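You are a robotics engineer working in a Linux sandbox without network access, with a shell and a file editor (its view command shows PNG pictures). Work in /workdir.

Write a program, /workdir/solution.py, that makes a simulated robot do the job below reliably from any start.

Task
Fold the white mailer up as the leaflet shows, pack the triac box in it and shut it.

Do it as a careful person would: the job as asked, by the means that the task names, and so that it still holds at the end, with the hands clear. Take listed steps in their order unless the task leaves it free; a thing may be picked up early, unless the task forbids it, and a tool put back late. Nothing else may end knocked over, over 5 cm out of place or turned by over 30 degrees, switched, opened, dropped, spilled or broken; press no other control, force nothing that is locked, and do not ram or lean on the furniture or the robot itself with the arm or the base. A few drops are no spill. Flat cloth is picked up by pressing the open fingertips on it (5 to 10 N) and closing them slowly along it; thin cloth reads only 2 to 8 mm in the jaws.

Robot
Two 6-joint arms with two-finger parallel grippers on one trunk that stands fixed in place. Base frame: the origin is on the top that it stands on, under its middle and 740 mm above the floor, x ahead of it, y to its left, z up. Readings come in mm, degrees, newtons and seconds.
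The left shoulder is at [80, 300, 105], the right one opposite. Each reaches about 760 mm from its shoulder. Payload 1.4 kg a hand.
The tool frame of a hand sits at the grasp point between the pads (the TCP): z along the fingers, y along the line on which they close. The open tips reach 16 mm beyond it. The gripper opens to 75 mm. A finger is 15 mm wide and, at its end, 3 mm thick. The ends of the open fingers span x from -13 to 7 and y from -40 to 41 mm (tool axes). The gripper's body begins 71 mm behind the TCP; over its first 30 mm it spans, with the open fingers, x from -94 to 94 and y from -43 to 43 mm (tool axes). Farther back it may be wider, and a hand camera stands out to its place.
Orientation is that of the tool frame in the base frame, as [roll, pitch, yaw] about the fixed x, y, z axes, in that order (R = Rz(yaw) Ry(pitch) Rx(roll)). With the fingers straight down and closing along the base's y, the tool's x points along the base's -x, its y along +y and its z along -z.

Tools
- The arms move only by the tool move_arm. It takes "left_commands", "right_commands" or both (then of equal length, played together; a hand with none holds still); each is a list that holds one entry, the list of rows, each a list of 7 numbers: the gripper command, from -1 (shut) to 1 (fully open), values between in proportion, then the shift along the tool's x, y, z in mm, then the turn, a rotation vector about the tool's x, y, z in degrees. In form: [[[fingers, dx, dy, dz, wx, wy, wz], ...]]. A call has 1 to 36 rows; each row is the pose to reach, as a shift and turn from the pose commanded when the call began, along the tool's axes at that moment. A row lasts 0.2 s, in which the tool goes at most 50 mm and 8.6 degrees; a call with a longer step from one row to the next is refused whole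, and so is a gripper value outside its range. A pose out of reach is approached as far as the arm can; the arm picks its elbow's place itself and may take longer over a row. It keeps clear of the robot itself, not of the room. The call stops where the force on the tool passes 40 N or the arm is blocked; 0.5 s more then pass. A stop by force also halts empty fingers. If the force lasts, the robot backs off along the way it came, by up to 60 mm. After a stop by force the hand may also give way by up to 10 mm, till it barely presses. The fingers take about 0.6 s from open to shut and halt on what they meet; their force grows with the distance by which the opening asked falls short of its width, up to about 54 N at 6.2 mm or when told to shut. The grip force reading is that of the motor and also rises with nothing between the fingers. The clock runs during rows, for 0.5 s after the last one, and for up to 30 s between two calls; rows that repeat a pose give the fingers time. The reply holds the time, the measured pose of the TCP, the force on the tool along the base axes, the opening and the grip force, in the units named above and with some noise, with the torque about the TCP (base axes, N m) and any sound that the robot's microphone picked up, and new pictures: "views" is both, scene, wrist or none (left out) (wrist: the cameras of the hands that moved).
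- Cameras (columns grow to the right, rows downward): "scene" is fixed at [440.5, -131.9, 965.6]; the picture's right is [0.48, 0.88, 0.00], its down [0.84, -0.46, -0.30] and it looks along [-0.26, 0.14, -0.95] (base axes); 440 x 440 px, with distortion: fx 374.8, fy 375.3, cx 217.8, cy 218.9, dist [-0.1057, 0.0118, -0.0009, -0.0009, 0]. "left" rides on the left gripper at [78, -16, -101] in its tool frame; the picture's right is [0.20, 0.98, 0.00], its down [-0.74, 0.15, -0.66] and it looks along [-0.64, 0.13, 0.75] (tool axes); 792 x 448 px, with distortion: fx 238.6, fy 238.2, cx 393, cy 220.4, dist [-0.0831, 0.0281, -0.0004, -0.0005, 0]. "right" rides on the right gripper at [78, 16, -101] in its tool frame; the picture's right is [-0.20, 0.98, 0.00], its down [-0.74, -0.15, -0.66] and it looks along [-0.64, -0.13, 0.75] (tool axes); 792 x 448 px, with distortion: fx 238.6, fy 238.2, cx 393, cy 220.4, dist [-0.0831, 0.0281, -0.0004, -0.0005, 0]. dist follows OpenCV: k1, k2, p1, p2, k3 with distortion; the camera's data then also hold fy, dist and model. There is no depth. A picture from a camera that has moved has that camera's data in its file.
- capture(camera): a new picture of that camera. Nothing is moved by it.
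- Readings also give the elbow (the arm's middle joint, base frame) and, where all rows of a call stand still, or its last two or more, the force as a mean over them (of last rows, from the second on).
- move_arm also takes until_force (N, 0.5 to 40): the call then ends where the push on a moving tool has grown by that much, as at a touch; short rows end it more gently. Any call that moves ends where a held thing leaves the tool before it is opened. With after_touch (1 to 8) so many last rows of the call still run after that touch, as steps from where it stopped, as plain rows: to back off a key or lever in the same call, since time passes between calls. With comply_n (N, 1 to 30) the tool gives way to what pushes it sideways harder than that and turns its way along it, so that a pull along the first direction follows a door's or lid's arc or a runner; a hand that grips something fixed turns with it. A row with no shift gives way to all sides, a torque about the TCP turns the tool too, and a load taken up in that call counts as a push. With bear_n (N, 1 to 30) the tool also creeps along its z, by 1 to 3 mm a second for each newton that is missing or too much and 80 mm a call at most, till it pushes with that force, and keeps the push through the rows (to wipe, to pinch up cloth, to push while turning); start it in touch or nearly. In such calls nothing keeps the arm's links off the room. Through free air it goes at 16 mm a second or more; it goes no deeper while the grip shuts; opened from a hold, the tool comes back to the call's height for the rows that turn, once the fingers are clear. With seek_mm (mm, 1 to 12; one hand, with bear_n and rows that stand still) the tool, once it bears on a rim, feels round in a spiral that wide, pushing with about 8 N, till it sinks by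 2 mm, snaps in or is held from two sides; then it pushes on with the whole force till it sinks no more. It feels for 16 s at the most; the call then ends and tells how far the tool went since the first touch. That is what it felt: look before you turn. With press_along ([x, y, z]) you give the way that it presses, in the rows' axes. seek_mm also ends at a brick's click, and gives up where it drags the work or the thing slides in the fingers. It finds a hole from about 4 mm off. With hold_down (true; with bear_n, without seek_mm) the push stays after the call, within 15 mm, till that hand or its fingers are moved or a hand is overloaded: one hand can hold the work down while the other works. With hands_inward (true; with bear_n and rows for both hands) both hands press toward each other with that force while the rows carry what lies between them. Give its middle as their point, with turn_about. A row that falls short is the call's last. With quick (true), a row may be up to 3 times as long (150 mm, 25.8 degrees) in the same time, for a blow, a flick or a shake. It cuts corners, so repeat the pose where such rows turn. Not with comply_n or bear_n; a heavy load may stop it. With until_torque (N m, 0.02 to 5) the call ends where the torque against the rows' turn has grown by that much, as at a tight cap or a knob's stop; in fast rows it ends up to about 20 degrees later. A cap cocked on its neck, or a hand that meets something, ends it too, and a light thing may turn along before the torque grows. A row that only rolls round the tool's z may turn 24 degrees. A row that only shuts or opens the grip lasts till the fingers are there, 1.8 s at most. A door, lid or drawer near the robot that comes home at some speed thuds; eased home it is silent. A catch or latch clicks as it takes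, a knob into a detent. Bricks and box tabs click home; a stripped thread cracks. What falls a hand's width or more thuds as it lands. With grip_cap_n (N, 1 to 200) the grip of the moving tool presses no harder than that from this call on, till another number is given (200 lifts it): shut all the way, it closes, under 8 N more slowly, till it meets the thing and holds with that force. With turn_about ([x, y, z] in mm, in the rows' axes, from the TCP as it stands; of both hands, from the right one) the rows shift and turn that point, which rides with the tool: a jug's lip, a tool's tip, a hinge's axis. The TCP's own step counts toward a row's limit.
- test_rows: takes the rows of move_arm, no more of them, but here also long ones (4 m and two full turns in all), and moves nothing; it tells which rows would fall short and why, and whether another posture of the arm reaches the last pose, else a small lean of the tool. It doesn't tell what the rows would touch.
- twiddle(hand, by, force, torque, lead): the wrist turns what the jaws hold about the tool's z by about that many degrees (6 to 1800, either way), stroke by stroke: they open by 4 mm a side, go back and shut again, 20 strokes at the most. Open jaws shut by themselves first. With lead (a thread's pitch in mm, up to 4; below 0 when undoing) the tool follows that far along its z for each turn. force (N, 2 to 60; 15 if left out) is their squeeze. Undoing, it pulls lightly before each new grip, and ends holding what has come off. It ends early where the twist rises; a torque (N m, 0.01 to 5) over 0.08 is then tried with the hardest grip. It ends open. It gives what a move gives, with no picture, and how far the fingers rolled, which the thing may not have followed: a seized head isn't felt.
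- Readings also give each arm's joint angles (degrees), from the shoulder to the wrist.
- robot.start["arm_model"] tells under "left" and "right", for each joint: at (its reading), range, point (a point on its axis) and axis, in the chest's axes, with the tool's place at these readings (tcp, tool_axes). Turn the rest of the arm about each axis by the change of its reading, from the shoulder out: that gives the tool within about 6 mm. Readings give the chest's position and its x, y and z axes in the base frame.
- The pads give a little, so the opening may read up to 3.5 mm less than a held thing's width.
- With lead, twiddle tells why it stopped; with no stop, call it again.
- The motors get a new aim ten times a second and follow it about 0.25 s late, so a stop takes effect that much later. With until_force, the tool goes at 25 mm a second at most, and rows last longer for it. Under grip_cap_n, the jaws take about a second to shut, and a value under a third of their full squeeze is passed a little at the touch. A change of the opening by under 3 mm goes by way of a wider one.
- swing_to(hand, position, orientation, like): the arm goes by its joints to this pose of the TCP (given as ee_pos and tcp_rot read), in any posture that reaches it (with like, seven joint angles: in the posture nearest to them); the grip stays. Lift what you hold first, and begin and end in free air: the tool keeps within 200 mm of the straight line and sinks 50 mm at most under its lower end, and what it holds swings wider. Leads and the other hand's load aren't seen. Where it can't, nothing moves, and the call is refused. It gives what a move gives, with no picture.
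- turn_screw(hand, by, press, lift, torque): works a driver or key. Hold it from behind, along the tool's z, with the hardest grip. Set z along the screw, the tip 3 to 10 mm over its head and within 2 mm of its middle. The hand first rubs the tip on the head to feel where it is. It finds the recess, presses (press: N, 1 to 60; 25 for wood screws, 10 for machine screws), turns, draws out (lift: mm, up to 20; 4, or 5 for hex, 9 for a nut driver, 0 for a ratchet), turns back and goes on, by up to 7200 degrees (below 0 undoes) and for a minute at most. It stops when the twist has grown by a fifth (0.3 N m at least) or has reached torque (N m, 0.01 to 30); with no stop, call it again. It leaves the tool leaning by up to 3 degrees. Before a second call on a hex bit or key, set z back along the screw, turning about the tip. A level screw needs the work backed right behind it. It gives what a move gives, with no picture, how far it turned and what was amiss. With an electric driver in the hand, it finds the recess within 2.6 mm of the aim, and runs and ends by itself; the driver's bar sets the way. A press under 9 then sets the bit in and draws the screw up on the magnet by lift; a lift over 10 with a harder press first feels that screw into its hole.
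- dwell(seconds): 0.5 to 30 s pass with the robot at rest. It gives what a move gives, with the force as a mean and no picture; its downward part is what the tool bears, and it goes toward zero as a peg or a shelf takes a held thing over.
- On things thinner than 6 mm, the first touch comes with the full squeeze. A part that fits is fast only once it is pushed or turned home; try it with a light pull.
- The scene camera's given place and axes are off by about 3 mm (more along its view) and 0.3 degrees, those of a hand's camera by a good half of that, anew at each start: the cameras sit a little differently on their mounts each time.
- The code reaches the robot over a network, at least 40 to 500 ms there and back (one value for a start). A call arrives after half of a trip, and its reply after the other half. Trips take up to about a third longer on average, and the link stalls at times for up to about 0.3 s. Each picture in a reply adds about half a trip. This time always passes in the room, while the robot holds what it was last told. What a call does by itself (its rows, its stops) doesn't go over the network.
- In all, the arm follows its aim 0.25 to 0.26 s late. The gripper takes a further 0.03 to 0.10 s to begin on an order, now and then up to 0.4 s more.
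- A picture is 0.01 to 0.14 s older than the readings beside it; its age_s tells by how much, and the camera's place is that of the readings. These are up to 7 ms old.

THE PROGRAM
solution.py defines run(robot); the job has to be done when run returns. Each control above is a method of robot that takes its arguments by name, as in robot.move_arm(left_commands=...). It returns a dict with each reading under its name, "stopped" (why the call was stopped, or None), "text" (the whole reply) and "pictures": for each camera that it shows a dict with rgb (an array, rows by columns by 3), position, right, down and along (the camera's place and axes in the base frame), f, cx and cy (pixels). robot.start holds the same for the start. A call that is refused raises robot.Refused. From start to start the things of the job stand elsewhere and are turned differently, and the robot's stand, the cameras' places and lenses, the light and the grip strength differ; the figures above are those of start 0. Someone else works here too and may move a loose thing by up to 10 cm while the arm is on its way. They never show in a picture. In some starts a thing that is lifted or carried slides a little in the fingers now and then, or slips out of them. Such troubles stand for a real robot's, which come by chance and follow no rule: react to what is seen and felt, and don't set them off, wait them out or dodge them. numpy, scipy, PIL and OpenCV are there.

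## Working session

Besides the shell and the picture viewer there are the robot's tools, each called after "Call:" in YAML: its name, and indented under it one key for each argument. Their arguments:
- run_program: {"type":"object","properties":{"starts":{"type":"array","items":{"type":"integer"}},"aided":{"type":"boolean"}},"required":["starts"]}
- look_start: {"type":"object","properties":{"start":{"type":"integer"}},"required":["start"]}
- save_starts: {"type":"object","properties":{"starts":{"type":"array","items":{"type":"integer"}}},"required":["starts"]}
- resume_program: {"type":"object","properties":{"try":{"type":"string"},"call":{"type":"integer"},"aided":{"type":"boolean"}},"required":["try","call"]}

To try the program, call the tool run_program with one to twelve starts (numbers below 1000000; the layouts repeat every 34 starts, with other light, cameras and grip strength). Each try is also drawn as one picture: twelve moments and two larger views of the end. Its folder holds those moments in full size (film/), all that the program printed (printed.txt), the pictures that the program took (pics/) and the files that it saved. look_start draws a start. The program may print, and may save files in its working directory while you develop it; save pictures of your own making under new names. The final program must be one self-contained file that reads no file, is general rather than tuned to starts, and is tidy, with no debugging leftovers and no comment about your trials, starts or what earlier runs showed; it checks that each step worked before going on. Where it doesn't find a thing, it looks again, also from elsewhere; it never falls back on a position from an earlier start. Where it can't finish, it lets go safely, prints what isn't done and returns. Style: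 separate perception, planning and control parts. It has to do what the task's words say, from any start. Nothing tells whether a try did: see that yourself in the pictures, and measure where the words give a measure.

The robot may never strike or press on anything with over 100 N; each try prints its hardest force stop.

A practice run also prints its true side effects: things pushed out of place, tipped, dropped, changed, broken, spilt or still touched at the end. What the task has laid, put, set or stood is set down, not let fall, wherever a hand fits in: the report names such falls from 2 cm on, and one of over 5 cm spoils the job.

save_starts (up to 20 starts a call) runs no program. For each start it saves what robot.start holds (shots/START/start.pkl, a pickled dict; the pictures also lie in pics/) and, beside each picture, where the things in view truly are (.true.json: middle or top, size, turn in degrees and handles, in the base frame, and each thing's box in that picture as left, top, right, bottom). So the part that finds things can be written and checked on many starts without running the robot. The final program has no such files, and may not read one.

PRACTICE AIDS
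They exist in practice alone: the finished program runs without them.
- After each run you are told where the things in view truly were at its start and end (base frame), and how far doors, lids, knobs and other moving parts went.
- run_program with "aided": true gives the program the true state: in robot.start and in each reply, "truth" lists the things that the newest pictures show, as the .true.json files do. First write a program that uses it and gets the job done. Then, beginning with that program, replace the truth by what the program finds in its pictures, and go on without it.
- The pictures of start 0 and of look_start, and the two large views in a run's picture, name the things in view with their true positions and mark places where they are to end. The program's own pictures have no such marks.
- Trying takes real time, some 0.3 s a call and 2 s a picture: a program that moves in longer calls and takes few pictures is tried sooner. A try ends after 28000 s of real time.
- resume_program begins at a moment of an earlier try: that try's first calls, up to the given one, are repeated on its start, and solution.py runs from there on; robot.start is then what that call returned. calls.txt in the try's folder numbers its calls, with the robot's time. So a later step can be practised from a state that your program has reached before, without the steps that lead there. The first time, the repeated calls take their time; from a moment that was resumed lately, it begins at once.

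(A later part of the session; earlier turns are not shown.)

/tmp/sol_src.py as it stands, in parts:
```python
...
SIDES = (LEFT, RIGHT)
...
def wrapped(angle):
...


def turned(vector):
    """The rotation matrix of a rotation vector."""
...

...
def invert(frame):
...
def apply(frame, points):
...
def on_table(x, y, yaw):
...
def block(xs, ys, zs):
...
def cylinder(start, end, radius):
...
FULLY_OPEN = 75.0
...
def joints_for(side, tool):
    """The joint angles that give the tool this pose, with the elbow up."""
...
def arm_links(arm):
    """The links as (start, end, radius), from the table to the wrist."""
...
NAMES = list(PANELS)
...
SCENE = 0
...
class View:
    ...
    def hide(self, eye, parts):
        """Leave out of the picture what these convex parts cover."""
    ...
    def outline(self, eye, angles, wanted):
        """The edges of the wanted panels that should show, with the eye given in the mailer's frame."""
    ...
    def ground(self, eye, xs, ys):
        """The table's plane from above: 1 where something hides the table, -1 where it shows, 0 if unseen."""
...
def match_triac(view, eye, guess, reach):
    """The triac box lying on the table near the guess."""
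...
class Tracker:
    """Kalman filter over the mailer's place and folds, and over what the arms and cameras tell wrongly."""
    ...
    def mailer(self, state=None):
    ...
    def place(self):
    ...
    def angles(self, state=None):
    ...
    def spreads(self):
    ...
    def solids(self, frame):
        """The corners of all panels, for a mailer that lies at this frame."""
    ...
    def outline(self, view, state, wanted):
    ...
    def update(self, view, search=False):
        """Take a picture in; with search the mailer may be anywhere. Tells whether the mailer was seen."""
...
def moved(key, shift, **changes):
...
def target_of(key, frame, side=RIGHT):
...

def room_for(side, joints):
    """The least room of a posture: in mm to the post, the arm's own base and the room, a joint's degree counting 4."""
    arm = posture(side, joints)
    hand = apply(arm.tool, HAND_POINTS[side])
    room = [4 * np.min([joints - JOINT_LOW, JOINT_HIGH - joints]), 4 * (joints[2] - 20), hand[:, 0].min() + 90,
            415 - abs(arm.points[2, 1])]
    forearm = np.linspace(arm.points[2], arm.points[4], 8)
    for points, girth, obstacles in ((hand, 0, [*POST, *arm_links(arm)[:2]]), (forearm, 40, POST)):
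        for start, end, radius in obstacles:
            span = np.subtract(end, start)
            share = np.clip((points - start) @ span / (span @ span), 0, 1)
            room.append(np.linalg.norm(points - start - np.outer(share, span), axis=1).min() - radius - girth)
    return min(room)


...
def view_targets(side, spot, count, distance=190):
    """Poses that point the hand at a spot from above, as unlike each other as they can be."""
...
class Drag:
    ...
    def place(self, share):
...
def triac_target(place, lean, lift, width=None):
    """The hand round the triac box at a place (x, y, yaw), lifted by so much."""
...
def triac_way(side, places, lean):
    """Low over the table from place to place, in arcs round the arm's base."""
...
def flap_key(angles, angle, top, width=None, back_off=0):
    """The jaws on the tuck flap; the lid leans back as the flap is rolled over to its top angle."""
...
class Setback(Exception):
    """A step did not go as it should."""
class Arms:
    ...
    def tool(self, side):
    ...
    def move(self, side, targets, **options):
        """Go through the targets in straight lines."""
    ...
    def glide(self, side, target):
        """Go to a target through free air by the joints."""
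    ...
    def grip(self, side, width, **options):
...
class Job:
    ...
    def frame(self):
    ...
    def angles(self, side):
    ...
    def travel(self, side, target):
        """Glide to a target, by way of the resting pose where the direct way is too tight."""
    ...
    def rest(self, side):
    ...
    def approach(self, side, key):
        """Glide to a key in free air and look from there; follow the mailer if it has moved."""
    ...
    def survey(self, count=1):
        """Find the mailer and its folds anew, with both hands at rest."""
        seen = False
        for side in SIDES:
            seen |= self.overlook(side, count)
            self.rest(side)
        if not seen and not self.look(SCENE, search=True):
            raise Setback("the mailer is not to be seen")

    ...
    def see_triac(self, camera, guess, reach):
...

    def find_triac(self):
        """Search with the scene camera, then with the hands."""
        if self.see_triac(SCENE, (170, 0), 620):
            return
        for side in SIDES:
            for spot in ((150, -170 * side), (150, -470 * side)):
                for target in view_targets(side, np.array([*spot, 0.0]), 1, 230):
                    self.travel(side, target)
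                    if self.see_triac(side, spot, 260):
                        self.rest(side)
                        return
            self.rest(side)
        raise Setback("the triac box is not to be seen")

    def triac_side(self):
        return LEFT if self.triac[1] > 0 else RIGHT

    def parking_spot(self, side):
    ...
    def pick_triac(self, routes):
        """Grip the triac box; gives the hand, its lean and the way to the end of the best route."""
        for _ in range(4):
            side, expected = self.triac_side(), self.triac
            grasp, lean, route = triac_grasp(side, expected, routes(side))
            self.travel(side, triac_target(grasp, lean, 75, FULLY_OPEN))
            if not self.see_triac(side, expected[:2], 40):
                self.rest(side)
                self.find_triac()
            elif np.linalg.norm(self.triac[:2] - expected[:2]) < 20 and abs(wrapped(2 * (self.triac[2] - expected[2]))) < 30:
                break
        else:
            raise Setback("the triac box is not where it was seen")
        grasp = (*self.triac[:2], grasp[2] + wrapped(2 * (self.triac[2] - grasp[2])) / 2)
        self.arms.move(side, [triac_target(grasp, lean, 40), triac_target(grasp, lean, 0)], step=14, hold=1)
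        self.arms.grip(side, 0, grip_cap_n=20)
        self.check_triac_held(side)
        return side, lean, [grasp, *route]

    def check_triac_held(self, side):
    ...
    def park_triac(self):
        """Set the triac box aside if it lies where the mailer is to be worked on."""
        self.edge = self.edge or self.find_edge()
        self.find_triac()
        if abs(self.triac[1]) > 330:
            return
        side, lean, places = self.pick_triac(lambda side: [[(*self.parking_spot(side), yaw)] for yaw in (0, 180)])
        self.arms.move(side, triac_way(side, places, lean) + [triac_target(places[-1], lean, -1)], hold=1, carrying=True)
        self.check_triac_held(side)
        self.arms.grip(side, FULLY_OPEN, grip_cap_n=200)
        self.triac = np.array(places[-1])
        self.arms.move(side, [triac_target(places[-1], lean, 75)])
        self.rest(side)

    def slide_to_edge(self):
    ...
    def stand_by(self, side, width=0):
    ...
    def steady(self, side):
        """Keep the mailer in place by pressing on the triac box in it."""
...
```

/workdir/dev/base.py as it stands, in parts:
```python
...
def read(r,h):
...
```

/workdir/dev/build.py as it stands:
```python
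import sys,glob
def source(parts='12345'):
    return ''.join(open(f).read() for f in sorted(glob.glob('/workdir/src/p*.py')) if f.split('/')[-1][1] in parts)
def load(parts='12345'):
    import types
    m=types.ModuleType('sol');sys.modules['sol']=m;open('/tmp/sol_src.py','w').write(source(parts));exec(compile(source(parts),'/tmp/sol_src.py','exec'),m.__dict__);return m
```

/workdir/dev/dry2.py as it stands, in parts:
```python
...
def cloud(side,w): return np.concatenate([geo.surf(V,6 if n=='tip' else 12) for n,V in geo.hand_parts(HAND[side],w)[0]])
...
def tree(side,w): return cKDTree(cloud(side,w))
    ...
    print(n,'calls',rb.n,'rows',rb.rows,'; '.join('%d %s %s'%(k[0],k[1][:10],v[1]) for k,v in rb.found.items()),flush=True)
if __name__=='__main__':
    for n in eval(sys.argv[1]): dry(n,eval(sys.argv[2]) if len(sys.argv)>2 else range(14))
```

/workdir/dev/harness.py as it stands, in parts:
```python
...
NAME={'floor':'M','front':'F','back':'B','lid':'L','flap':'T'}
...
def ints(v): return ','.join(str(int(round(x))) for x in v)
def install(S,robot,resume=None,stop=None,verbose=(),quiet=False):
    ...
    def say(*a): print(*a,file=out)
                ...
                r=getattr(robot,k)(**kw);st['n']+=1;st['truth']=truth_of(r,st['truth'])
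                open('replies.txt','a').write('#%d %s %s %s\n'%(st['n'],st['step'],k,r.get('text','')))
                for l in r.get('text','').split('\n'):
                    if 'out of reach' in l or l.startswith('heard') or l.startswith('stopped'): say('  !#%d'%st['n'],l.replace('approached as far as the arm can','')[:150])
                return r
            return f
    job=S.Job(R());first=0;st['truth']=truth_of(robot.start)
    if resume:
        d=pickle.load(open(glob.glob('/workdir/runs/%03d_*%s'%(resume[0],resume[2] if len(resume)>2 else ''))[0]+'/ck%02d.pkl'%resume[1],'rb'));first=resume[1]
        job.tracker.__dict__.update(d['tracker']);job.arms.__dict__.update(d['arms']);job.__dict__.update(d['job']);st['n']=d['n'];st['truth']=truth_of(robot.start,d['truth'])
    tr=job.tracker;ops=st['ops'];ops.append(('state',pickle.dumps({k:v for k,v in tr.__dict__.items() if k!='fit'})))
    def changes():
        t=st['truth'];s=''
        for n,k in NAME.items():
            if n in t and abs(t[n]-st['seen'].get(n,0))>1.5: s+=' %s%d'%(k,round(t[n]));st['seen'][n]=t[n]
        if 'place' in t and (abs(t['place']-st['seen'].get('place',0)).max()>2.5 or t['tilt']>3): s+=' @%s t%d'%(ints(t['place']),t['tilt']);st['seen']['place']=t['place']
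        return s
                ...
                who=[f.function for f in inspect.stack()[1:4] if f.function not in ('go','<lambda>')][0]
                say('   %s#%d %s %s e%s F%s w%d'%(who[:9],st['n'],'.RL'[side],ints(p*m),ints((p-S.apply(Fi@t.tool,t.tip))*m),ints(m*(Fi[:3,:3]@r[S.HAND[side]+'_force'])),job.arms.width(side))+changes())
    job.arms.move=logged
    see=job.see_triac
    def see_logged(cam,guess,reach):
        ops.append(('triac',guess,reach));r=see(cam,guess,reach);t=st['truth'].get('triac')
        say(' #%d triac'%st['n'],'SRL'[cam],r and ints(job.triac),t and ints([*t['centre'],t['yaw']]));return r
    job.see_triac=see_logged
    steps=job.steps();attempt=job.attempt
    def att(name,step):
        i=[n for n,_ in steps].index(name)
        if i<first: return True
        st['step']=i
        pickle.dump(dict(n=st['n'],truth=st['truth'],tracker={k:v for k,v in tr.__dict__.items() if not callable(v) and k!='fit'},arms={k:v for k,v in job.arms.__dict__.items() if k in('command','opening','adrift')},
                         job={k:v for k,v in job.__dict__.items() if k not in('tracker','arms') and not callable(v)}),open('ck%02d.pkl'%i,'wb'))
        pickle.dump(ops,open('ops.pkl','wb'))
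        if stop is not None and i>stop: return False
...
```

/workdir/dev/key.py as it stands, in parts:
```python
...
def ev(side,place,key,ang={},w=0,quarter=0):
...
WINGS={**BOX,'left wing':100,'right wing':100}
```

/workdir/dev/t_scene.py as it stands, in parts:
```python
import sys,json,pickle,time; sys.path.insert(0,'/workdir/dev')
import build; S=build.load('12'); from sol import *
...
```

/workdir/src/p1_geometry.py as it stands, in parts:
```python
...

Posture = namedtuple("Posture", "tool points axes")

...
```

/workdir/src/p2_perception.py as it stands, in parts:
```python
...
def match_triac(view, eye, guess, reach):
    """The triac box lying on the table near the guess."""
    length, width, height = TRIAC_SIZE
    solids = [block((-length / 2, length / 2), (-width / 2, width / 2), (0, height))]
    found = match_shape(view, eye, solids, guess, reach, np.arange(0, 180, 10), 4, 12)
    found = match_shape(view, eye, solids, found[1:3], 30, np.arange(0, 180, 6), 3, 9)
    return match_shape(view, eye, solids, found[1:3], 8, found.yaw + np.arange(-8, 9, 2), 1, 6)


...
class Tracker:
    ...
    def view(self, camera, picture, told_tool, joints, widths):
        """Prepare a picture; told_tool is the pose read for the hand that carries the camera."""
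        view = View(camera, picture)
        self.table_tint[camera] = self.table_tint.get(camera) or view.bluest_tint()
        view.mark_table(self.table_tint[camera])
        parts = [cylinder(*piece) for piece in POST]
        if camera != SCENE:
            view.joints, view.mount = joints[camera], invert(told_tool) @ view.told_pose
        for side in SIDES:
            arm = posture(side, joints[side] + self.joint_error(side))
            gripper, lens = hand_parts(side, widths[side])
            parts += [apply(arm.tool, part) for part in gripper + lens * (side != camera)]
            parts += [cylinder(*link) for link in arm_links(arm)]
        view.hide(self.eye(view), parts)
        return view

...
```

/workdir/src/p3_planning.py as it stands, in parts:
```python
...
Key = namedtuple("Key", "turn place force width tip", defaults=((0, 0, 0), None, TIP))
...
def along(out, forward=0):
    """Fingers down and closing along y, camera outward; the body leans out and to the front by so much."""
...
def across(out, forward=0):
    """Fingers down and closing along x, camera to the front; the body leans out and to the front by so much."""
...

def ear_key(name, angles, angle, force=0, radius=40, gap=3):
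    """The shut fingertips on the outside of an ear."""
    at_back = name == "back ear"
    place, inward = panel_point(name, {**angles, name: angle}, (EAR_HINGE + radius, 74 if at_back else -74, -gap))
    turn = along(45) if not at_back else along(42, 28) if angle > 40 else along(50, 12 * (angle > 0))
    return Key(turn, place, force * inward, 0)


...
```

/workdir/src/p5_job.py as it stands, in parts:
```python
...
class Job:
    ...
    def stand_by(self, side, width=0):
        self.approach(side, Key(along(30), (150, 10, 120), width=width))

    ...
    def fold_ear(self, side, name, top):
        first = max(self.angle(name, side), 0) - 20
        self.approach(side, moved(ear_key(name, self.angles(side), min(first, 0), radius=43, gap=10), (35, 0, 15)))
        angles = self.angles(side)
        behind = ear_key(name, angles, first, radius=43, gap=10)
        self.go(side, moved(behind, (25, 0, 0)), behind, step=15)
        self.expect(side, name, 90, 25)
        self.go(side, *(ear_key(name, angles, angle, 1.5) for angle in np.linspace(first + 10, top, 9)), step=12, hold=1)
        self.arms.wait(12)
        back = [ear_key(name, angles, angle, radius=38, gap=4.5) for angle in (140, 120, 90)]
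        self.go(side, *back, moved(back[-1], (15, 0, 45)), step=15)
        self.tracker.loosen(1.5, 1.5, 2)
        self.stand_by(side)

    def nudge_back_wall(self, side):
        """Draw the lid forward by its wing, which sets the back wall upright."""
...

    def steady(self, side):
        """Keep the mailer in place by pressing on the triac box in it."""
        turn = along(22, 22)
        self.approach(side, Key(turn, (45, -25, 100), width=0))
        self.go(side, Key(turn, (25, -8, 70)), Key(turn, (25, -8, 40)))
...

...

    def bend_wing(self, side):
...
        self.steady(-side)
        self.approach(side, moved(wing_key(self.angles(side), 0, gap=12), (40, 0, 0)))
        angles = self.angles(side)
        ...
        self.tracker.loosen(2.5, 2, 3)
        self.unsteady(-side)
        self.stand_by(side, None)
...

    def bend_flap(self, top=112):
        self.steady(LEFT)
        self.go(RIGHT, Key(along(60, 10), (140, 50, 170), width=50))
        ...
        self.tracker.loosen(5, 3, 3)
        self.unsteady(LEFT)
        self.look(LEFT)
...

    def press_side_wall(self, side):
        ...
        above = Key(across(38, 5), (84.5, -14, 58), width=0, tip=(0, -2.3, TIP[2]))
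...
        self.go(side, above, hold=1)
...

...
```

```bash
cd /workdir && cat > dev/ed.py <<'E'
P1,P2,P3,P4,P5=['/workdir/src/'+f for f in ('p1_geometry.py','p2_perception.py','p3_planning.py','p4_control.py','p5_job.py')]
def sub(f,a,b,n=1):
    s=open(f).read(); assert s.count(a)>=1,(f,a); assert n==0 or s.count(a)==n,(f,a,s.count(a)); open(f,'w').write(s.replace(a,b))
E
mkdir -p bak && cp -r src bak/src0 && python - <<'E'
import sys; sys.path.insert(0,'dev')
from key import *
B=(237,45,270)
for t,p in (((15,15),(110,-30,110)),((20,10),(110,-30,110)),((20,15),(100,-30,110)),((22,22),(45,-25,100)),((18,18),(45,-25,90)),((25,0),(140,-20,120))):
    print(t,p,ev(-1,B,Key(along(*t),p),WINGS))
B=(237,-45,270)
for t,p in (((30,0),(156,-77,39)),((25,0),(150,-77,39)),((30,0),(125,-77,24)),((35,0),(125,-67,24))):
    print(t,p,ev(-1,B,Key(along(*t),p),{'front':90,'back':88}))
B=(237,45,270)
for t,p in (((38,5),(95,-14,85)),((30,5),(120,-20,85)),((25,0),(130,-20,90))):
    print(t,p,ev(-1,B,Key(across(*t),p),{**WINGS,'flap':61}))
E
```

```text
(15, 15) (110, -30, 110) y426 cam123 J27 post165 B40 L40
(20, 10) (110, -30, 110) y419 cam126 J26 post176 B40 L40
(20, 15) (100, -30, 110) y432 cam120 J30 post164 B40 L40
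(22, 22) (45, -25, 100) y420 cam134 J43 post139 B40 L40
(18, 18) (45, -25, 90) y398 cam140 J40 post141 lw37 B40
(25, 0) (140, -20, 120) y380 cam148 J16 post222 M40 lt40
(30, 0) (156, -77, 39) y428 cam90 J30 post121 lfe31 B40
(25, 0) (150, -77, 39) y413 cam98 J34 post113 lfe28 B40
(30, 0) (125, -77, 24) y406 cam111 J31 post102 lfe20 lo30
(35, 0) (125, -67, 24) y410 cam114 J27 post115 lfe10 lo23
(38, 5) (95, -14, 85) y356 cam128 J39 post210 lw31 T33
(30, 5) (120, -20, 85) y357 cam122 J32 post215 M40 rbe40
(25, 0) (130, -20, 90) y352 cam133 J24 post227 M40 lt40
```

```bash
cd /workdir && python - <<'E'
import sys; sys.path.insert(0,'dev')
from key import *
B=(237,45,270);M=on_table(*B)
ang={'back':88,'lid':0,'flap':0}
for t,p in (((22,22),(25,-8,33)),((36,26),(25,-8,33)),((32,20),(25,-8,33)),((30,15),(25,-8,33)),((30,22),(32,-8,33)),((35,15),(25,-8,33)),((35,10),(25,-8,33)),((35,5),(25,-8,33)),((30,10),(32,-8,33))):
    T=target_of(Key(along(*t),p),M,-1).tool
    d=min(tree(-1,0).query(apply(invert(T),apply(target_of(flap_key(ang,a,112),M,1).tool,cloud(1,0))))[0].min() for a in range(0,113,14))
    print(t,p,ev(-1,B,Key(along(*t),p),WINGS),'|',ev(-1,B,Key(along(*t),np.add(p,(5,-8,37))),WINGS),'hands',round(d))
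E
```

```text
(22, 22) (25, -8, 33) y381 cam153 J35 post121 lw11 F20 | y400 cam144 J41 post130 lw19 F37 hands 1
(36, 26) (25, -8, 33) y425 cam149 J21 post117 lw6 F14 | y447 cam140 J27 post129 lw17 F36 hands 14
(32, 20) (25, -8, 33) y405 cam152 J28 post127 lw1 F20 | y425 cam143 J34 post138 lw11 F36 hands 9
(30, 15) (25, -8, 33) y390 cam157 J33 post135 lw1 F24 | y408 cam147 J38 post147 lw6 F37 hands 5
(30, 22) (32, -8, 33) y410 cam147 J27 post124 lw5 F19 | y429 cam137 J33 post134 lw16 F36 hands 13
(35, 15) (25, -8, 33) y400 cam156 J29 post137 lw-1 F21 | y418 cam147 J34 post150 lw6 F36 hands 12
(35, 10) (25, -8, 33) y388 cam160 J32 post147 lw-1 F25 | y405 cam150 J37 post159 lw1 F36 hands 12
(35, 5) (25, -8, 33) y376 cam163 J35 post157 lw-1 L22 | y392 cam154 J40 post168 lw0 L32 hands 14
(30, 10) (32, -8, 33) y383 cam157 J35 post146 lw0 li25 | y399 cam148 J40 post157 lw4 F37 hands 11
```

```bash
cd /workdir && python - <<'E'
import sys; sys.path.insert(0,'dev')
from ed import *
s=open(P5).read()
a=s.index('    def steady(self, side):');b=s.index('    def bend_wing')
s=s[:a]+'''    def steady(self, side, turn):
        """Keep the mailer in place by pressing on the triac box in it."""
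        self.stand_by(side)
        self.go(side, OVER_THE_BOX, Key(turn, (25, -8, 42)), step=25)
        self.go(side, Key(turn, (25, -8, 33), -16 * Z), step=12, hold=1)

    def unsteady(self, side, turn):
        self.go(side, Key(turn, (25, -8, 38)), OVER_THE_BOX, STAND_BY, step=25)

'''+s[b:]
open(P5,'w').write(s)
sub(P5,'''        self.arms.glide(side, target_of(Key(along(35), (160, -10, 110)), self.frame(), side))
        self.steady(-side)
''','''        self.stand_by(side)
        self.steady(-side, along(22, 22))
''')
sub(P5,'self.unsteady(-side)','self.unsteady(-side, along(22, 22))')
sub(P5,'self.steady(LEFT)','self.steady(LEFT, along(34, 24))')
sub(P5,'self.unsteady(LEFT)','self.unsteady(LEFT, along(34, 24))')
sub(P5,'Key(along(30), (150, 10, 120), width=width)','STAND_BY._replace(width=width)')
sub(P3,'''def ear_key(''','''STAND_BY = Key(along(25), (140, -20, 120))
OVER_THE_BOX = Key(along(18, 18), (45, -25, 90))


def ear_key(''')
sub(P3,'turn = along(45) if not at_back else along(42, 28) if angle > 40 else along(50, 12 * (angle > 0))',
'''if at_back:
        turn = along(42, 28) if angle > 40 else along(50, 12 * (angle > 0))
    else:
        turn = along(np.interp(angle, (0, 60), (28, 45)))''')
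sub(P5,'''        self.approach(side, moved(above, (25, 0, 27)))''' if 0 else '''        self.approach(side, moved(above, (10, 0, 27)))''','''        self.stand_by(side)
        self.approach(side, moved(above, (20, -6, 27)))''')
sub(P5,'(35, 0, 15)))','(25, 0, 15)))')
sub(P5,'moved(behind, (25, 0, 0))','moved(behind, (18, 0, 0))')
E
export OMP_NUM_THREADS=1; (W=1 python dev/dry2.py "[33]" > /tmp/a & W=1 python dev/dry2.py "[4]" >/tmp/b; wait; cat /tmp/a /tmp/b); ./mk stop=2
```

```text
33 calls 476 rows 2210 1 park_triac l.cam 81@-347,26,18; 4 push_wall_ l.hands 15@26,70,32; 4 crease_wal l.hands 10@19,70,26; 5 fold_ear l.wall 0@106,13,69; 9 pick_triac l.cam 82@305,-20,9; 9 pack l.cam 83@305,-20,18; 12 steady l.ccam 95@25,-8,33; 12 bend_flap r.hands 13@45,61,142; 13 ~press_sid l.cam 91@119,-27,92
4 calls 471 rows 2186 1 park_triac l.cam 82@-492,-106,8; 4 push_wall_ l.hands 15@26,70,32; 4 crease_wal l.hands 10@19,70,26; 5 move_holde r.ccam 92@40,-52,26; 5 ~fold_ear l.wall -2@146,-77,39; 5 ~fold_ear l.cam 98@146,-77,39; 5 fold_ear l.wall -11@106,13,69; 5 ~stand_by l.wall -5@108,12,72; 6 move_holde r.ccam 92@40,-52,26; 6 lift_side l.wall 0@80,-7,63; 6 roll_side_ l.wall -6@73,-7,48; 7 move_holde r.ccam 97@40,-52,26; 7 release l.wall -3@45,-53,76; 7 ~take l.wall -2@40,-53,76; 7 take l.wall -1@40,-52,67; 7 move_holde l.ccam 92@40,-53,26; 7 ~fold_ear r.cam 98@146,-77,39; 8 move_holde l.ccam 92@40,-53,26; 9 move_holde l.ccam 97@40,-53,26; 9 release l.wall -3@45,-53,76; 9 pick_triac l.cam 82@305,-7,9; 9 pack l.cam 83@305,-7,18; 12 steady l.wall -5@25,-8,42; 12 steady l.ccam 86@25,-8,33; 12 bend_flap r.hands 13@45,61,142; 12 unsteady l.wall -4@25,-8,38; 12 unsteady l.ccam 97@25,-8,38; 13 ~press_sid l.cam 82@125,-27,96
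```

Call:
run_program:
  starts: [33]
  aided: true

```text
start 33: the program ran to its end; ended at 142 s after 61 calls; force stops 0; side effects: none; picture: runs/042_start33/film.png
truly, at the start (base frame, mm): white mailer middle [252.0, -7.0, 2.0], turned 89.0 degrees; triac box middle [228.0, 252.0, 14.0], turned -118.0 degrees; white mailer inside top [248.0, -7.0, 3.0], turned 89.0 degrees; white mailer right inner wall middle [256.0, 159.0, 2.0], turned to 0.0 degrees (shut 90.0, open 0.0); white mailer left inner wall middle [248.0, -174.0, 2.0], turned to 0.0 degrees (shut 90.0, open 0.0); white mailer left front ear middle [324.0, -116.0, 2.0], turned to -0.0 degrees (shut 90.0, open 0.0); white mailer right front ear middle [329.0, 98.0, 2.0], turned to -0.0 degrees (shut 90.0, open 0.0); white mailer left wall top middle [249.0, -147.0, 2.0], turned to -0.0 degrees (shut 90.0, open 0.0); white mailer right wall top middle [256.0, 132.0, 2.0], turned to 0.0 degrees (shut 90.0, open 0.0); white mailer left outer wall middle [249.0, -120.0, 2.0], turned to -0.0 degrees (shut 90.0, open 0.0); white mailer right outer wall middle [255.0, 105.0, 2.0], turned to -0.0 degrees (shut 90.0, open 0.0); white mailer left back ear middle [175.0, -112.0, 2.0], turned to 0.0 degrees (shut 90.0, open 0.0); white mailer right back ear middle [181.0, 102.0, 2.0], turned to 0.0 degrees (shut 90.0, open 0.0); white mailer front wall middle [327.0, -9.0, 2.0], turned to 0.0 degrees (shut 90.0, open 0.0); white mailer right lid wing middle [104.0, 91.0, 2.0], turned to 0.0 degrees (shut 90.0, open 0.0); white mailer left lid wing middle [99.0, -98.0, 2.0], turned to 0.0 degrees (shut 90.0, open 0.0)
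truly, at the end (base frame, mm): white mailer middle [252.0, -7.0, 2.0], turned 89.0 degrees; triac box middle [228.0, 252.0, 14.0], turned -118.0 degrees; white mailer inside top [248.0, -7.0, 3.0], turned 89.0 degrees; white mailer left inner wall middle [248.0, -174.0, 2.0], turned to 0.0 degrees (shut 90.0, open 0.0); white mailer right inner wall middle [256.0, 159.0, 2.0], turned to 0.0 degrees (shut 90.0, open 0.0); white mailer left wall top middle [249.0, -147.0, 2.0], turned to -0.0 degrees (shut 90.0, open 0.0); white mailer left front ear middle [324.0, -116.0, 2.0], turned to -0.0 degrees (shut 90.0, open 0.0); white mailer right wall top middle [256.0, 132.0, 2.0], turned to 0.0 degrees (shut 90.0, open 0.0); white mailer right front ear middle [329.0, 98.0, 2.0], turned to -0.0 degrees (shut 90.0, open 0.0); white mailer left outer wall middle [249.0, -120.0, 2.0], turned to -0.0 degrees (shut 90.0, open 0.0); white mailer right outer wall middle [255.0, 105.0, 2.0], turned to -0.0 degrees (shut 90.0, open 0.0); white mailer left back ear middle [175.0, -112.0, 2.0], turned to 0.0 degrees (shut 90.0, open 0.0); white mailer right back ear middle [181.0, 102.0, 2.0], turned to 0.0 degrees (shut 90.0, open 0.0); white mailer front wall middle [327.0, -9.0, 2.0], turned to 0.0 degrees (shut 90.0, open 0.0); white mailer right lid wing middle [104.0, 91.0, 2.0], turned to 0.0 degrees (shut 90.0, open 0.0); white mailer left lid wing middle [99.0, -98.0, 2.0], turned to 0.0 degrees (shut 90.0, open 0.0)
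truly, parts that move: white mailer right inner wall turns from 90 (shut) to 0 (open) degrees: 0 at the start, 0 to 0 on the way, 0 at the end; white mailer left inner wall turns from 90 (shut) to 0 (open) degrees: 0 at the start, 0 to 0 on the way, 0 at the end; white mailer left front ear turns from 90 (shut) to 0 (open) degrees: -0 at the start, -0 to -0 on the way, -0 at the end; white mailer right front ear turns from 90 (shut) to 0 (open) degrees: -0 at the start, -0 to -0 on the way, -0 at the end; white mailer left wall top turns from 90 (shut) to 0 (open) degrees: -0 at the start, -0 to -0 on the way, -0 at the end; white mailer right wall top turns from 90 (shut) to 0 (open) degrees: 0 at the start, 0 to 0 on the way, 0 at the end; white mailer left outer wall turns from 90 (shut) to 0 (open) degrees: -0 at the start, -0 to -0 on the way, -0 at the end; white mailer right outer wall turns from 90 (shut) to 0 (open) degrees: -0 at the start, -0 to -0 on the way, -0 at the end
```

```bash
cd /workdir && ./o
```

```text
04:37:20
== 042_start33
0 find the mailer #0 04:34  @252,-7,89 t0
 #1 S? ok 109/95/0 e3,1,0 |
 #3 R? ok 197/92/0 e-1,4,0 |
 #5 R? ok 134/90/0 e-2,3,0 |
 #7 R ok 206/94/0 e-3,3,0 |
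 #9 R ok 163/91/0 e-6,1,0 |
 #12 L ok 140/88/0 e-5,1,0 |
 #14 L ok 127/87/0 e-5,1,0 |
 #16 L ok 211/97/0 e-4,1,-1 |
 #18 L ok 169/94/0 e-4,1,0 |
1 make room for the mailer #19 04:35 
 #21 L ok 136/95/0 e-4,1,0 |
 #23 triac S False 228,252,14,-118
Setback at 'make room for the mailer': the triac box is not to be seen
 #33 L ok 131/89/0 e-5,1,-1 |
 #36 R ok 139/91/0 e-5,2,-1 |
 #38 triac S False 228,252,14,-118
Setback at 'make room for the mailer': the triac box is not to be seen
 #48 L ok 134/90/0 e-5,1,-1 |
 #51 R ok 135/91/0 e-5,1,-1 |
 #53 triac S False 228,252,14,-118
Setback at 'make room for the mailer': the triac box is not to be seen
Not done: make room for the mailer
end #61 04:37 err 3,-6,6,1,17,2 -12,-1,6,11,-18,-2
```

```bash
cd /workdir && cat dev/build.py && python - <<'E'
import sys; sys.path.insert(0,'dev')
import build; S=build.load(); from sol import *
for side in SIDES:
    for spot in ((150, -170 * side), (150, -470 * side),(200,-300*side),(250,-450*side)):
        t=view_targets(side, np.array([*spot, 0.0]), 1, 230); print(side,spot,[np.round(x.tool[:3,3]) for x in t])
E
cat runs/042_start33/calls.txt | sed -n 20,36p | cut -c1-150; grep -A12 '^#23 ' runs/042_start33/replies.txt | cut -c1-200
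```

```text
import sys,glob
def source(parts='12345'):
    return ''.join(open(f).read() for f in sorted(glob.glob('/workdir/src/p*.py')) if f.split('/')[-1][1] in parts)
def load(parts='12345'):
    import types
    m=types.ModuleType('sol');sys.modules['sol']=m;open('/tmp/sol_src.py','w').write(source(parts));exec(compile(source(parts),'/tmp/sol_src.py','exec'),m.__dict__);return m
-1 (150, 170) []
-1 (150, 470) []
-1 (200, 300) []
-1 (250, 450) []
1 (150, -170) []
1 (150, -470) []
1 (200, -300) []
1 (250, -450) []
20 45.5 s move_arm
21 45.8 s capture
22 50.0 s move_arm
23 50.3 s capture
24 53.2 s move_arm
25 55.3 s move_arm
26 56.3 s move_arm
27 57.9 s move_arm
28 59.3 s move_arm
29 60.3 s move_arm
30 61.9 s move_arm
31 63.3 s move_arm
32 69.6 s move_arm
33 69.9 s capture
34 76.4 s move_arm
35 82.6 s move_arm
36 82.9 s capture
#23 1 capture taken
#24 1 move_arm clock: 53.2
left_ee_pos: [338.5, 285.9, 146.9]
left_tcp_rot: [-178.5, 10.7, -179.9]
left_force: [-0.6, 0.1, -0.2]
left_mean force: [-0.69, -0.05, -0.5]
left_torque: [0.02, -0.02, 0.04]
left_grip_width: 75.0
left_grasp_force: 0.1
left_joint angles: [1.9, 1.3, 0.0, 97.4, 70.6, 88.9, 2.0]
left_elbow: [87.8, 296.5, 367.1]
right_ee_pos: [345.7, -289.8, 149.6]
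right_tcp_rot: [-178.0, 12.1, -179.0]
```

View /workdir/runs/042_start33/views/023.png

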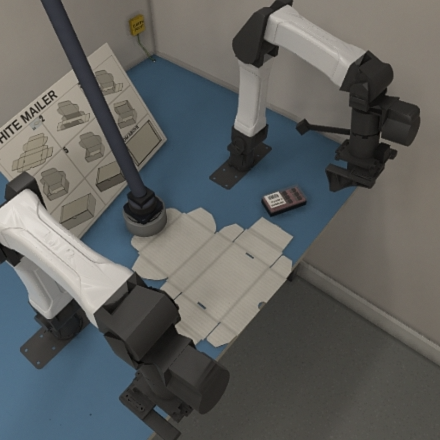

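```bash
cd /workdir && cat dev/t_scene.py; cat > dev/rp.py <<'E'
"""Replay of a run's tracker log with the current source."""
import sys,glob,pickle,os; sys.path.insert(0,'/workdir/dev')
import build; S=build.load(); from sol import *
import harness
from harness import ints,NAME
def folder(run,suffix=''): return sorted(glob.glob('/workdir/runs/%03d_*%s'%(run,suffix)))[0]
def overlay(tr,view,state=None,wanted=None,col=(255,0,0),img=None):
    img=view.picture['rgb'].copy() if img is None else img
    e=tr.outline(view,tr.mean if state is None else state,np.ones(len(NAMES),bool) if wanted is None else wanted)
    for p in e.pixels: cv2.circle(img,tuple(int(x*16) for x in p),14,col,-1,cv2.LINE_AA,4)
    return img
def tint_hidden(view,img):
    img=img.copy();img[view.hidden>0]=(img[view.hidden>0]*0.7+np.array([0,50,0])).astype(np.uint8);return img
def save(imgs,name='/workdir/v/o.png',cols=2,scale=1):
    h=max(i.shape[0] for i in imgs);w=max(i.shape[1] for i in imgs);rows=-(-len(imgs)//cols);cols=min(cols,len(imgs))
    out=np.zeros((rows*h,cols*w,3),np.uint8)
    for k,i in enumerate(imgs):
        if i.ndim==2: i=np.dstack([np.clip(i*255,0,255).astype(np.uint8)]*3)
        out[k//cols*h:k//cols*h+i.shape[0],k%cols*w:k%cols*w+i.shape[1]]=i
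    if scale!=1: out=cv2.resize(out,None,fx=scale,fy=scale,interpolation=cv2.INTER_AREA if scale<1 else cv2.INTER_CUBIC)
    cv2.imwrite(name,out[:,:,::-1])
def replay(d,log=True,until=1e9):
    """yields (kind,n,tracker,view,truth,extra) before each update/triac op and ('done',...) after updates"""
    tr=Tracker();seen={}
    for op in pickle.load(open(d+'/ops.pkl','rb')):
        k=op[0]
        if k=='state': tr.__dict__.update(pickle.loads(op[1]))
        elif k=='view':
            a,n,t,step=op[1:]
            if n>until: return
            view=tr.view(a[0],{**a[1],'rgb':cv2.imread(d+'/views/%03d.png'%n)[:,:,::-1]},*a[2:])
        elif k=='update':
            yield 'update',n,tr,view,t,op[1]
            tr.fit=(0,0,0);r=tr.update(view,search=op[1]);fit=tr.fit
            s=' %s #%d %s%s %s%s %d/%d/%d'%(step,n,'SRL'[view.camera],'?'*op[1],'ok' if r else 'NO','' if r==op[2] else '!',fit[0],100*fit[1],100*fit[2])
            if 'place' in t['fresh']: e=tr.place()-t['place'];e[2]=wrapped(e[2]);s+=' e'+ints(e)
            s+=''.join(' %s%+d'%(NAME[m],round(v-t[m]))+'?'*int(tr.spreads()[m]>10) for m,v in tr.angles().items() if m in t['fresh'] and abs(v-t[m])>4)
            if log: print(s)
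            yield 'done',n,tr,view,t,r
        elif k=='triac': pend=op;  # view follows
        else: getattr(tr,k)(*op[1],**op[2])
        if k=='view' and 'pend' in dir() and pend: yield 'triac',n,tr,view,t,pend[1:];pend=None
if __name__=='__main__':
    want=eval(sys.argv[3]) if len(sys.argv)>3 else [];imgs=[];pre={}
    for kind,n,tr,view,t,x in replay(folder(int(sys.argv[1]),sys.argv[2] if len(sys.argv)>2 else ''),log=not want or len(sys.argv)>4,until=max(want) if want else 1e9):
        if n in want and kind=='update' and n not in pre: pre[n]=overlay(tr,view,col=(255,255,0),img=tint_hidden(view,view.picture['rgb']))
        if n in want and kind=='done': pre[n]=overlay(tr,view,img=pre[n]) if x else pre[n]
    if pre: save(list(pre.values()))
E
python - <<'E'
import sys; sys.path.insert(0,'dev')
from rp import *
for kind,n,tr,view,t,x in replay(folder(42),log=False,until=23):
    if kind=='triac':
        eye=tr.eye(view);view.hide(eye,tr.solids(tr.mailer()));print(match_triac(view,eye,*x),match_triac(view,eye,(228,252),20),tr.table_tint)
        g=view.ground(eye,np.arange(-100,420,1.2),np.arange(0,520,1.2))
        save([tint_hidden(view,view.picture['rgb']),view.blue,g*.5+.5],cols=3)
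E
```

```text
import sys,json,pickle,time; sys.path.insert(0,'/workdir/dev')
import build; S=build.load('12'); from sol import *
np.set_printoptions(precision=1,suppress=True)
def jo(r): return {s:np.delete(np.array(r[HAND[s]+'_joint angles']),2) for s in SIDES}
for n in range(40):
    r=pickle.load(open(f'/workdir/shots/{n}/start.pkl','rb'));T={t['name']:t for t in json.load(open(f'/workdir/shots/{n}/pics/000_scene.true.json'))['things']}
    t=Tracker();t0=time.time();v=t.view(SCENE,r['pictures']['scene'],None,jo(r),{-1:75,1:75});t.fit=None
    ok=t.update(v,True);t1=time.time();m=T.get('white mailer',dict(centre=[0,0],yaw=0));e=t.place()-[*m['centre'][:2],m['yaw']];e[2]=wrapped(e[2])
    P=panel_poses(t.angles());v.hide(t.eye(v),[apply(t.mailer()@P[k],np.c_[p.outline,0*p.outline[:,0]]) for k,p in PANELS.items()])
    b=match_triac(v,t.eye(v),(170,0),600);tb=T.get('triac box')
    print(n,ok,e,t.fit and np.array(t.fit)*[1,100,100],'%.1f %.1f'%(t1-t0,time.time()-t1),'triac %.2f'%b.score,tb and np.array([b.x-tb['centre'][0],b.y-tb['centre'][1],(b.yaw-tb['yaw']+90)%180-90]),np.array(table_edge(v,t.eye(v))))
Match(score=0.34683749079704285, x=np.int64(220), y=np.int64(261), yaw=np.int64(62)) Match(score=0.34703677892684937, x=np.int64(220), y=np.int64(261), yaw=np.int64(62)) {0: np.float32(0.42923975), 1: np.float32(0.4070611), -1: np.float32(0.4766767)}
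```

View /workdir/v/o.png

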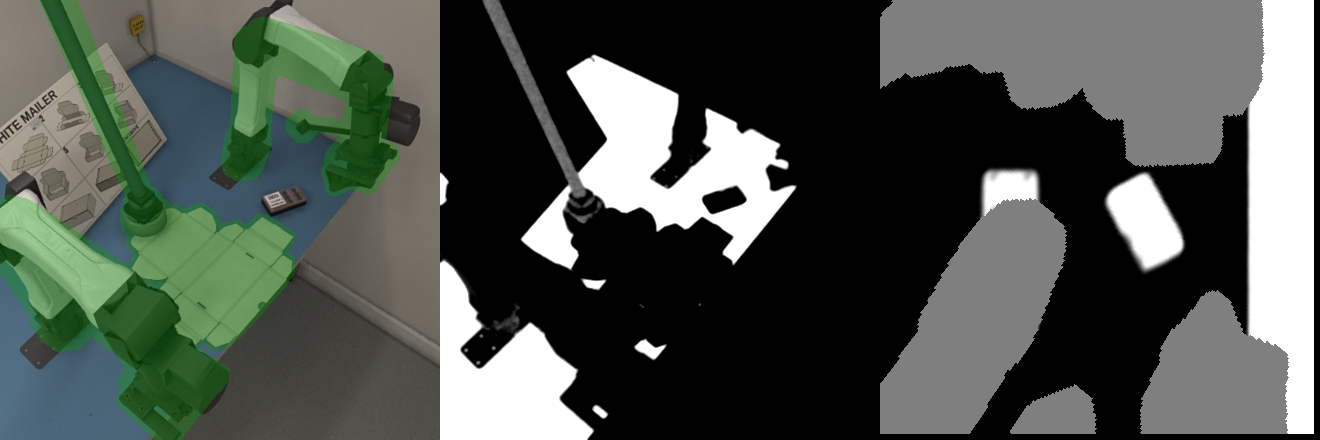

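```bash
cd /workdir && python - <<'E'
import json,glob
for n in range(0,40):
    for c in ('scene','left'):
        T={t['name']:t for t in json.load(open(f'shots/{n}/pics/000_{c}.true.json'))['things']}
        if 'triac box' in T: t=T['triac box'];print(n,t['size'],t['centre'],t['yaw'],t.get('tilt'),end=' | ');break
E
```

```text
0 [100.0, 52.0, 28.0] [95.0, 148.0, 14.0] -159.0 0 | 1 [100.0, 52.0, 28.0] [156.0, 513.0, 14.0] -122.0 0 | 2 [100.0, 52.0, 28.0] [199.0, 411.0, 14.0] 50.0 0 | 3 [100.0, 52.0, 28.0] [169.0, 102.0, 14.0] -85.0 0 | 4 [100.0, 52.0, 28.0] [185.0, 144.0, 14.0] 69.0 0 | 5 [100.0, 52.0, 28.0] [217.0, 225.0, 14.0] 59.0 0 | 6 [100.0, 52.0, 28.0] [127.0, 575.0, 14.0] -125.0 0 | 7 [100.0, 52.0, 28.0] [195.0, 229.0, 14.0] 8.0 0 | 8 [100.0, 52.0, 28.0] [205.0, 367.0, 14.0] -175.0 0 | 9 [100.0, 52.0, 28.0] [44.0, 480.0, 14.0] -67.0 0 | 10 [100.0, 52.0, 28.0] [151.0, 426.0, 14.0] -93.0 0 | 11 [100.0, 52.0, 28.0] [71.0, 448.0, 14.0] 177.0 0 | 12 [100.0, 52.0, 28.0] [217.0, 145.0, 14.0] 67.0 0 | 13 [100.0, 52.0, 28.0] [227.0, 112.0, 14.0] 137.0 0 | 14 [100.0, 52.0, 28.0] [261.0, 170.0, 14.0] 82.0 0 | 15 [100.0, 52.0, 28.0] [47.0, 114.0, 14.0] 25.0 0 | 16 [100.0, 52.0, 28.0] [200.0, 419.0, 14.0] 99.0 0 | 17 [100.0, 52.0, 28.0] [250.0, 208.0, 14.0] 39.0 0 | 18 [100.0, 52.0, 28.0] [184.0, 138.0, 14.0] 169.0 0 | 19 [100.0, 52.0, 28.0] [219.0, 129.0, 14.0] 5.0 0 | 20 [100.0, 52.0, 28.0] [251.0, 311.0, 14.0] -96.0 0 | 21 [100.0, 52.0, 28.0] [184.0, 211.0, 14.0] 126.0 0 | 22 [100.0, 52.0, 28.0] [294.0, 259.0, 14.0] 34.0 0 | 23 [100.0, 52.0, 28.0] [145.0, 111.0, 14.0] -137.0 0 | 24 [100.0, 52.0, 28.0] [127.0, 531.0, 14.0] -2.0 0 | 25 [100.0, 52.0, 28.0] [67.0, 138.0, 14.0] -176.0 0 | 26 [100.0, 52.0, 28.0] [71.0, 124.0, 14.0] 27.0 0 | 27 [100.0, 52.0, 28.0] [200.0, 189.0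, 14.0] -160.0 0 | 28 [100.0, 52.0, 28.0] [161.0, 436.0, 14.0] -159.0 0 | 29 [100.0, 52.0, 28.0] [200.0, 400.0, 14.0] 149.0 0 | 30 [100.0, 52.0, 28.0] [189.0, 181.0, 14.0] 1.0 0 | 31 [100.0, 52.0, 28.0] [190.0, -247.0, 14.0] 129.0 0 | 32 [100.0, 52.0, 28.0] [188.0, 196.0, 14.0] 81.0 0 | 33 [100.0, 52.0, 28.0] [228.0, 252.0, 14.0] -118.0 0 | 34 [100.0, 52.0, 28.0] [95.0, 148.0, 14.0] -159.0 0 | 35 [100.0, 52.0, 28.0] [156.0, 513.0, 14.0] -122.0 0 | 36 [100.0, 52.0, 28.0] [199.0, 411.0, 14.0] 50.0 0 | 37 [100.0, 52.0, 28.0] [169.0, 102.0, 14.0] -85.0 0 | 38 [100.0, 52.0, 28.0] [185.0, 144.0, 14.0] 69.0 0 | 39 [100.0, 52.0, 28.0] [217.0, 225.0, 14.0] 59.0 0 | 
```

```bash
cd /workdir && python - <<'E'
import sys; sys.path.insert(0,'dev')
from ed import *
sub(P2,'''    """The triac box lying on the table near the guess."""
    length, width, height = TRIAC_SIZE
    solids = [block((-length / 2, length / 2), (-width / 2, width / 2), (0, height))]
''','''    """The triac box lying on the table near the guess; being dark, it loses its outermost pixels to the table."""
    length, width, height = TRIAC_SIZE
    lost = 1.3 * np.linalg.norm(eye[:3, 3] - (*guess, 0)) / view.picture["f"]
    solids = [block((lost - length / 2, length / 2 - lost), (lost - width / 2, width / 2 - lost), (0, height))]
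''')
sub(P2,'''            parts += [cylinder(*link) for link in arm_links(arm)]
''','''            parts += [cylinder(*link) for link in arm_links(arm)] + [BASE_PLATE * (1, -side, 1)]
''')
sub(P1,'''Posture = namedtuple''','''BASE_PLATE = block((25, 95), (200, 400), (0, 12))

Posture = namedtuple''')
sub(P1,'''22))

BASE_PLATE''','''22))
BASE_PLATE''')
E
cat > dev/t_triac.py <<'E'
import sys,json,pickle,time; sys.path.insert(0,'/workdir/dev')
from rp import *
import base
def jo(r): return {s:np.delete(np.array(r[HAND[s]+'_joint angles']),2) for s in SIDES}
for n in eval(sys.argv[1]):
    r=pickle.load(open(f'/workdir/shots/{n}/start.pkl','rb'));T={}
    for c in ('scene','left','right'): T.update({t['name']:t for t in json.load(open(f'/workdir/shots/{n}/pics/000_{c}.true.json'))['things']})
    m=T['white mailer'];tb=T['triac box'];s='%d'%n
    for cam in (0,-1,1):
        t=Tracker();t.mean[:3]=[*m['centre'][:2],m['yaw']]
        v=t.view(cam,r['pictures'][CAMERA[cam]],base.read(r,HAND[cam]) if cam else None,jo(r),{-1:75,1:75})
        v.hide(t.eye(v),t.solids(t.mailer()))
        b=match_triac(v,t.eye(v),(170,-300*cam),330 if cam else 620)
        e=np.array([b.x-tb['centre'][0],b.y-tb['centre'][1],(b.yaw-tb['yaw']+90)%180-90])
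        s+=' %s%d'%('SRL'[cam],100*b.score)+(' '+ints(e) if np.hypot(*e[:2])<60 else 'x')
    print(s,end=' | ',flush=True)
E
export OMP_NUM_THREADS=1; time (python dev/t_triac.py "range(0,17)" > /tmp/a & python dev/t_triac.py "range(17,34)" >/tmp/b; wait; cat /tmp/a /tmp/b)
```

```text
0 S67 -2,4,1 L7x R6x | 1 S36 -11,3,0 L5x R7x | 2 S51 6,2,0 L46 0,3,2 R7x | 3 S66 -10,8,-3 L7x R24x | 4 S57 -3,0,1 L7x R7x | 5 S62 -3,19,3 L7x R5x | 6 S30x L7x R7x | 7 S54 -22,11,-2 L7x R6x | 8 S46 -8,19,9 L45 17,-10,1 R7x | 9 S37x L6x R7x | 10 S44 -3,5,1 L40 4,0,-5 R7x | 11 S54 -8,-10,3 L8x R7x | 12 S66 -9,-1,-1 L7x R6x | 13 S42 2,1,3 L7x R8x | 14 S33x L7x R6x | 15 S61 2,0,-3 L8x R7x | 16 S56 1,7,-1 L7x R7x | 17 S22x L7x R7x | 18 S61 3,-5,-3 L7x R6x | 19 S50 -8,26,-3 L7x R6x | 20 S52 -7,7,0 L8 28,-16,18 R8x | 21 S34 -1,8,4 L6x R7x | 22 S61 2,10,4 L27 -5,0,-2 R5x | 23 S19x L7x R9x | 24 S34 -7,17,-2 L8x R7x | 25 S45 -3,18,0 L7x R6x | 26 S34 7,4,-19 L7x R7x | 27 S16x L8x R6x | 28 S60 -4,5,1 L29 18,11,5 R7x | 29 S59 -7,2,1 L8x R8x | 30 S25x L7x R7x | 31 S56 7,-6,-3 L13x R24x | 32 S16x L7x R6x | 33 S58 0,6,0 L8x R7x | 
real	0m12.964s
user	0m24.918s
sys	0m0.529s
```

```bash
cd /workdir && python - <<'E'
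import sys; sys.path.insert(0,'dev')
from ed import *
s=open(P5).read()
a=s.index('    def find_triac(self):');b=s.index('    def triac_side')
s=s[:a]+'''    def find_triac(self):
        """Search with the hands, then with the scene camera."""
        for side in SIDES:
            for target, spot in lookouts(side):
                self.travel(side, target)
                if self.see_triac(side, spot, 260):
                    return
            self.rest(side)
        if not self.see_triac(SCENE, (170, 0), 620):
            raise Setback("the triac box is not to be seen")

'''+s[b:]
open(P5,'w').write(s)
sub(P5,'''                self.rest(side)
                self.find_triac()''','''                self.find_triac()''')
sub(P5,'''        if abs(self.triac[1]) > 330:
            return
        side, lean, places = self.pick_triac(lambda side: [[(*self.parking_spot(side), yaw)] for yaw in (0, 180)])
        self.arms.move(side, triac_way(side, places, lean) + [triac_target(places[-1], lean, -1)], hold=1, carrying=True)
        self.check_triac_held(side)
        self.arms.grip(side, FULLY_OPEN, grip_cap_n=200)
        self.triac = np.array(places[-1])
        self.arms.move(side, [triac_target(places[-1], lean, 75)])
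        self.rest(side)
''','''        if abs(self.triac[1]) < 330:
            side, lean, places = self.pick_triac(lambda side: [[(*self.parking_spot(side), yaw)] for yaw in (0, 180)])
            self.arms.move(side, triac_way(side, places, lean) + [triac_target(places[-1], lean, -1)], hold=1, carrying=True)
            self.check_triac_held(side)
            self.arms.grip(side, FULLY_OPEN, grip_cap_n=200)
            self.triac = np.array(places[-1])
            self.arms.move(side, [triac_target(places[-1], lean, 75)])
        self.rest(self.triac_side())
''')
sub(P3,'''def room_for(''','''def lookouts(side):
    """Poses from which a hand sees the table on its side, each with the middle of what it sees."""
    for way in SIDES:
        turn = turned(180 * Z) @ along(15) @ turned(-90 * way * side * Z)
        yield target_of(Key(turn, (330, -290 * side, 190), width=FULLY_OPEN), np.eye(4)), (190, (-300 - 140 * way) * side)


def room_for(''')
sub('/workdir/dev/harness.py',"    steps=job.steps()","""    fe=job.find_edge
    def fe_logged():
        e=fe();say(' edge',e);return e
    job.find_edge=fe_logged
    steps=job.steps()""")
import build; S=build.load(); from sol import *
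for side in SIDES:
    for t,spot in lookouts(side):
        q=joints_for(side,t.tool);print(side,spot,np.round(q),round(room_for(side,q)),np.round(t.tool[:3,:3]@(-.64,0,.75),2),np.round(apply(t.tool,(78,0,-101))))
E
```

```text
-1 (190, 160) [ -9. -12.  99.  79.  88.  82.] 38 [ 0.19  0.64 -0.72] [300. 212. 303.]
-1 (190, 440) [ 14. -11.  98.  79.  93. -77.] 38 [ 0.19 -0.64 -0.72] [300. 368. 303.]
1 (190, -160) [ -9. -12.  99.  79.  88.  82.] 38 [ 0.19 -0.64 -0.72] [ 300. -212.  303.]
1 (190, -440) [ 14. -11.  98.  79.  93. -77.] 38 [ 0.19  0.64 -0.72] [ 300. -368.  303.]
```

```bash
cd /workdir && python - <<'E'
import sys; sys.path.insert(0,'dev')
from ed import *
sub(P3,"for way in SIDES:","for way in (1, -1):")
sub(P3,"(190, (-300 - 140 * way) * side)","(190, (140 * way - 300) * side)")
E
./mk stop=2
```

```text
(no output)
```

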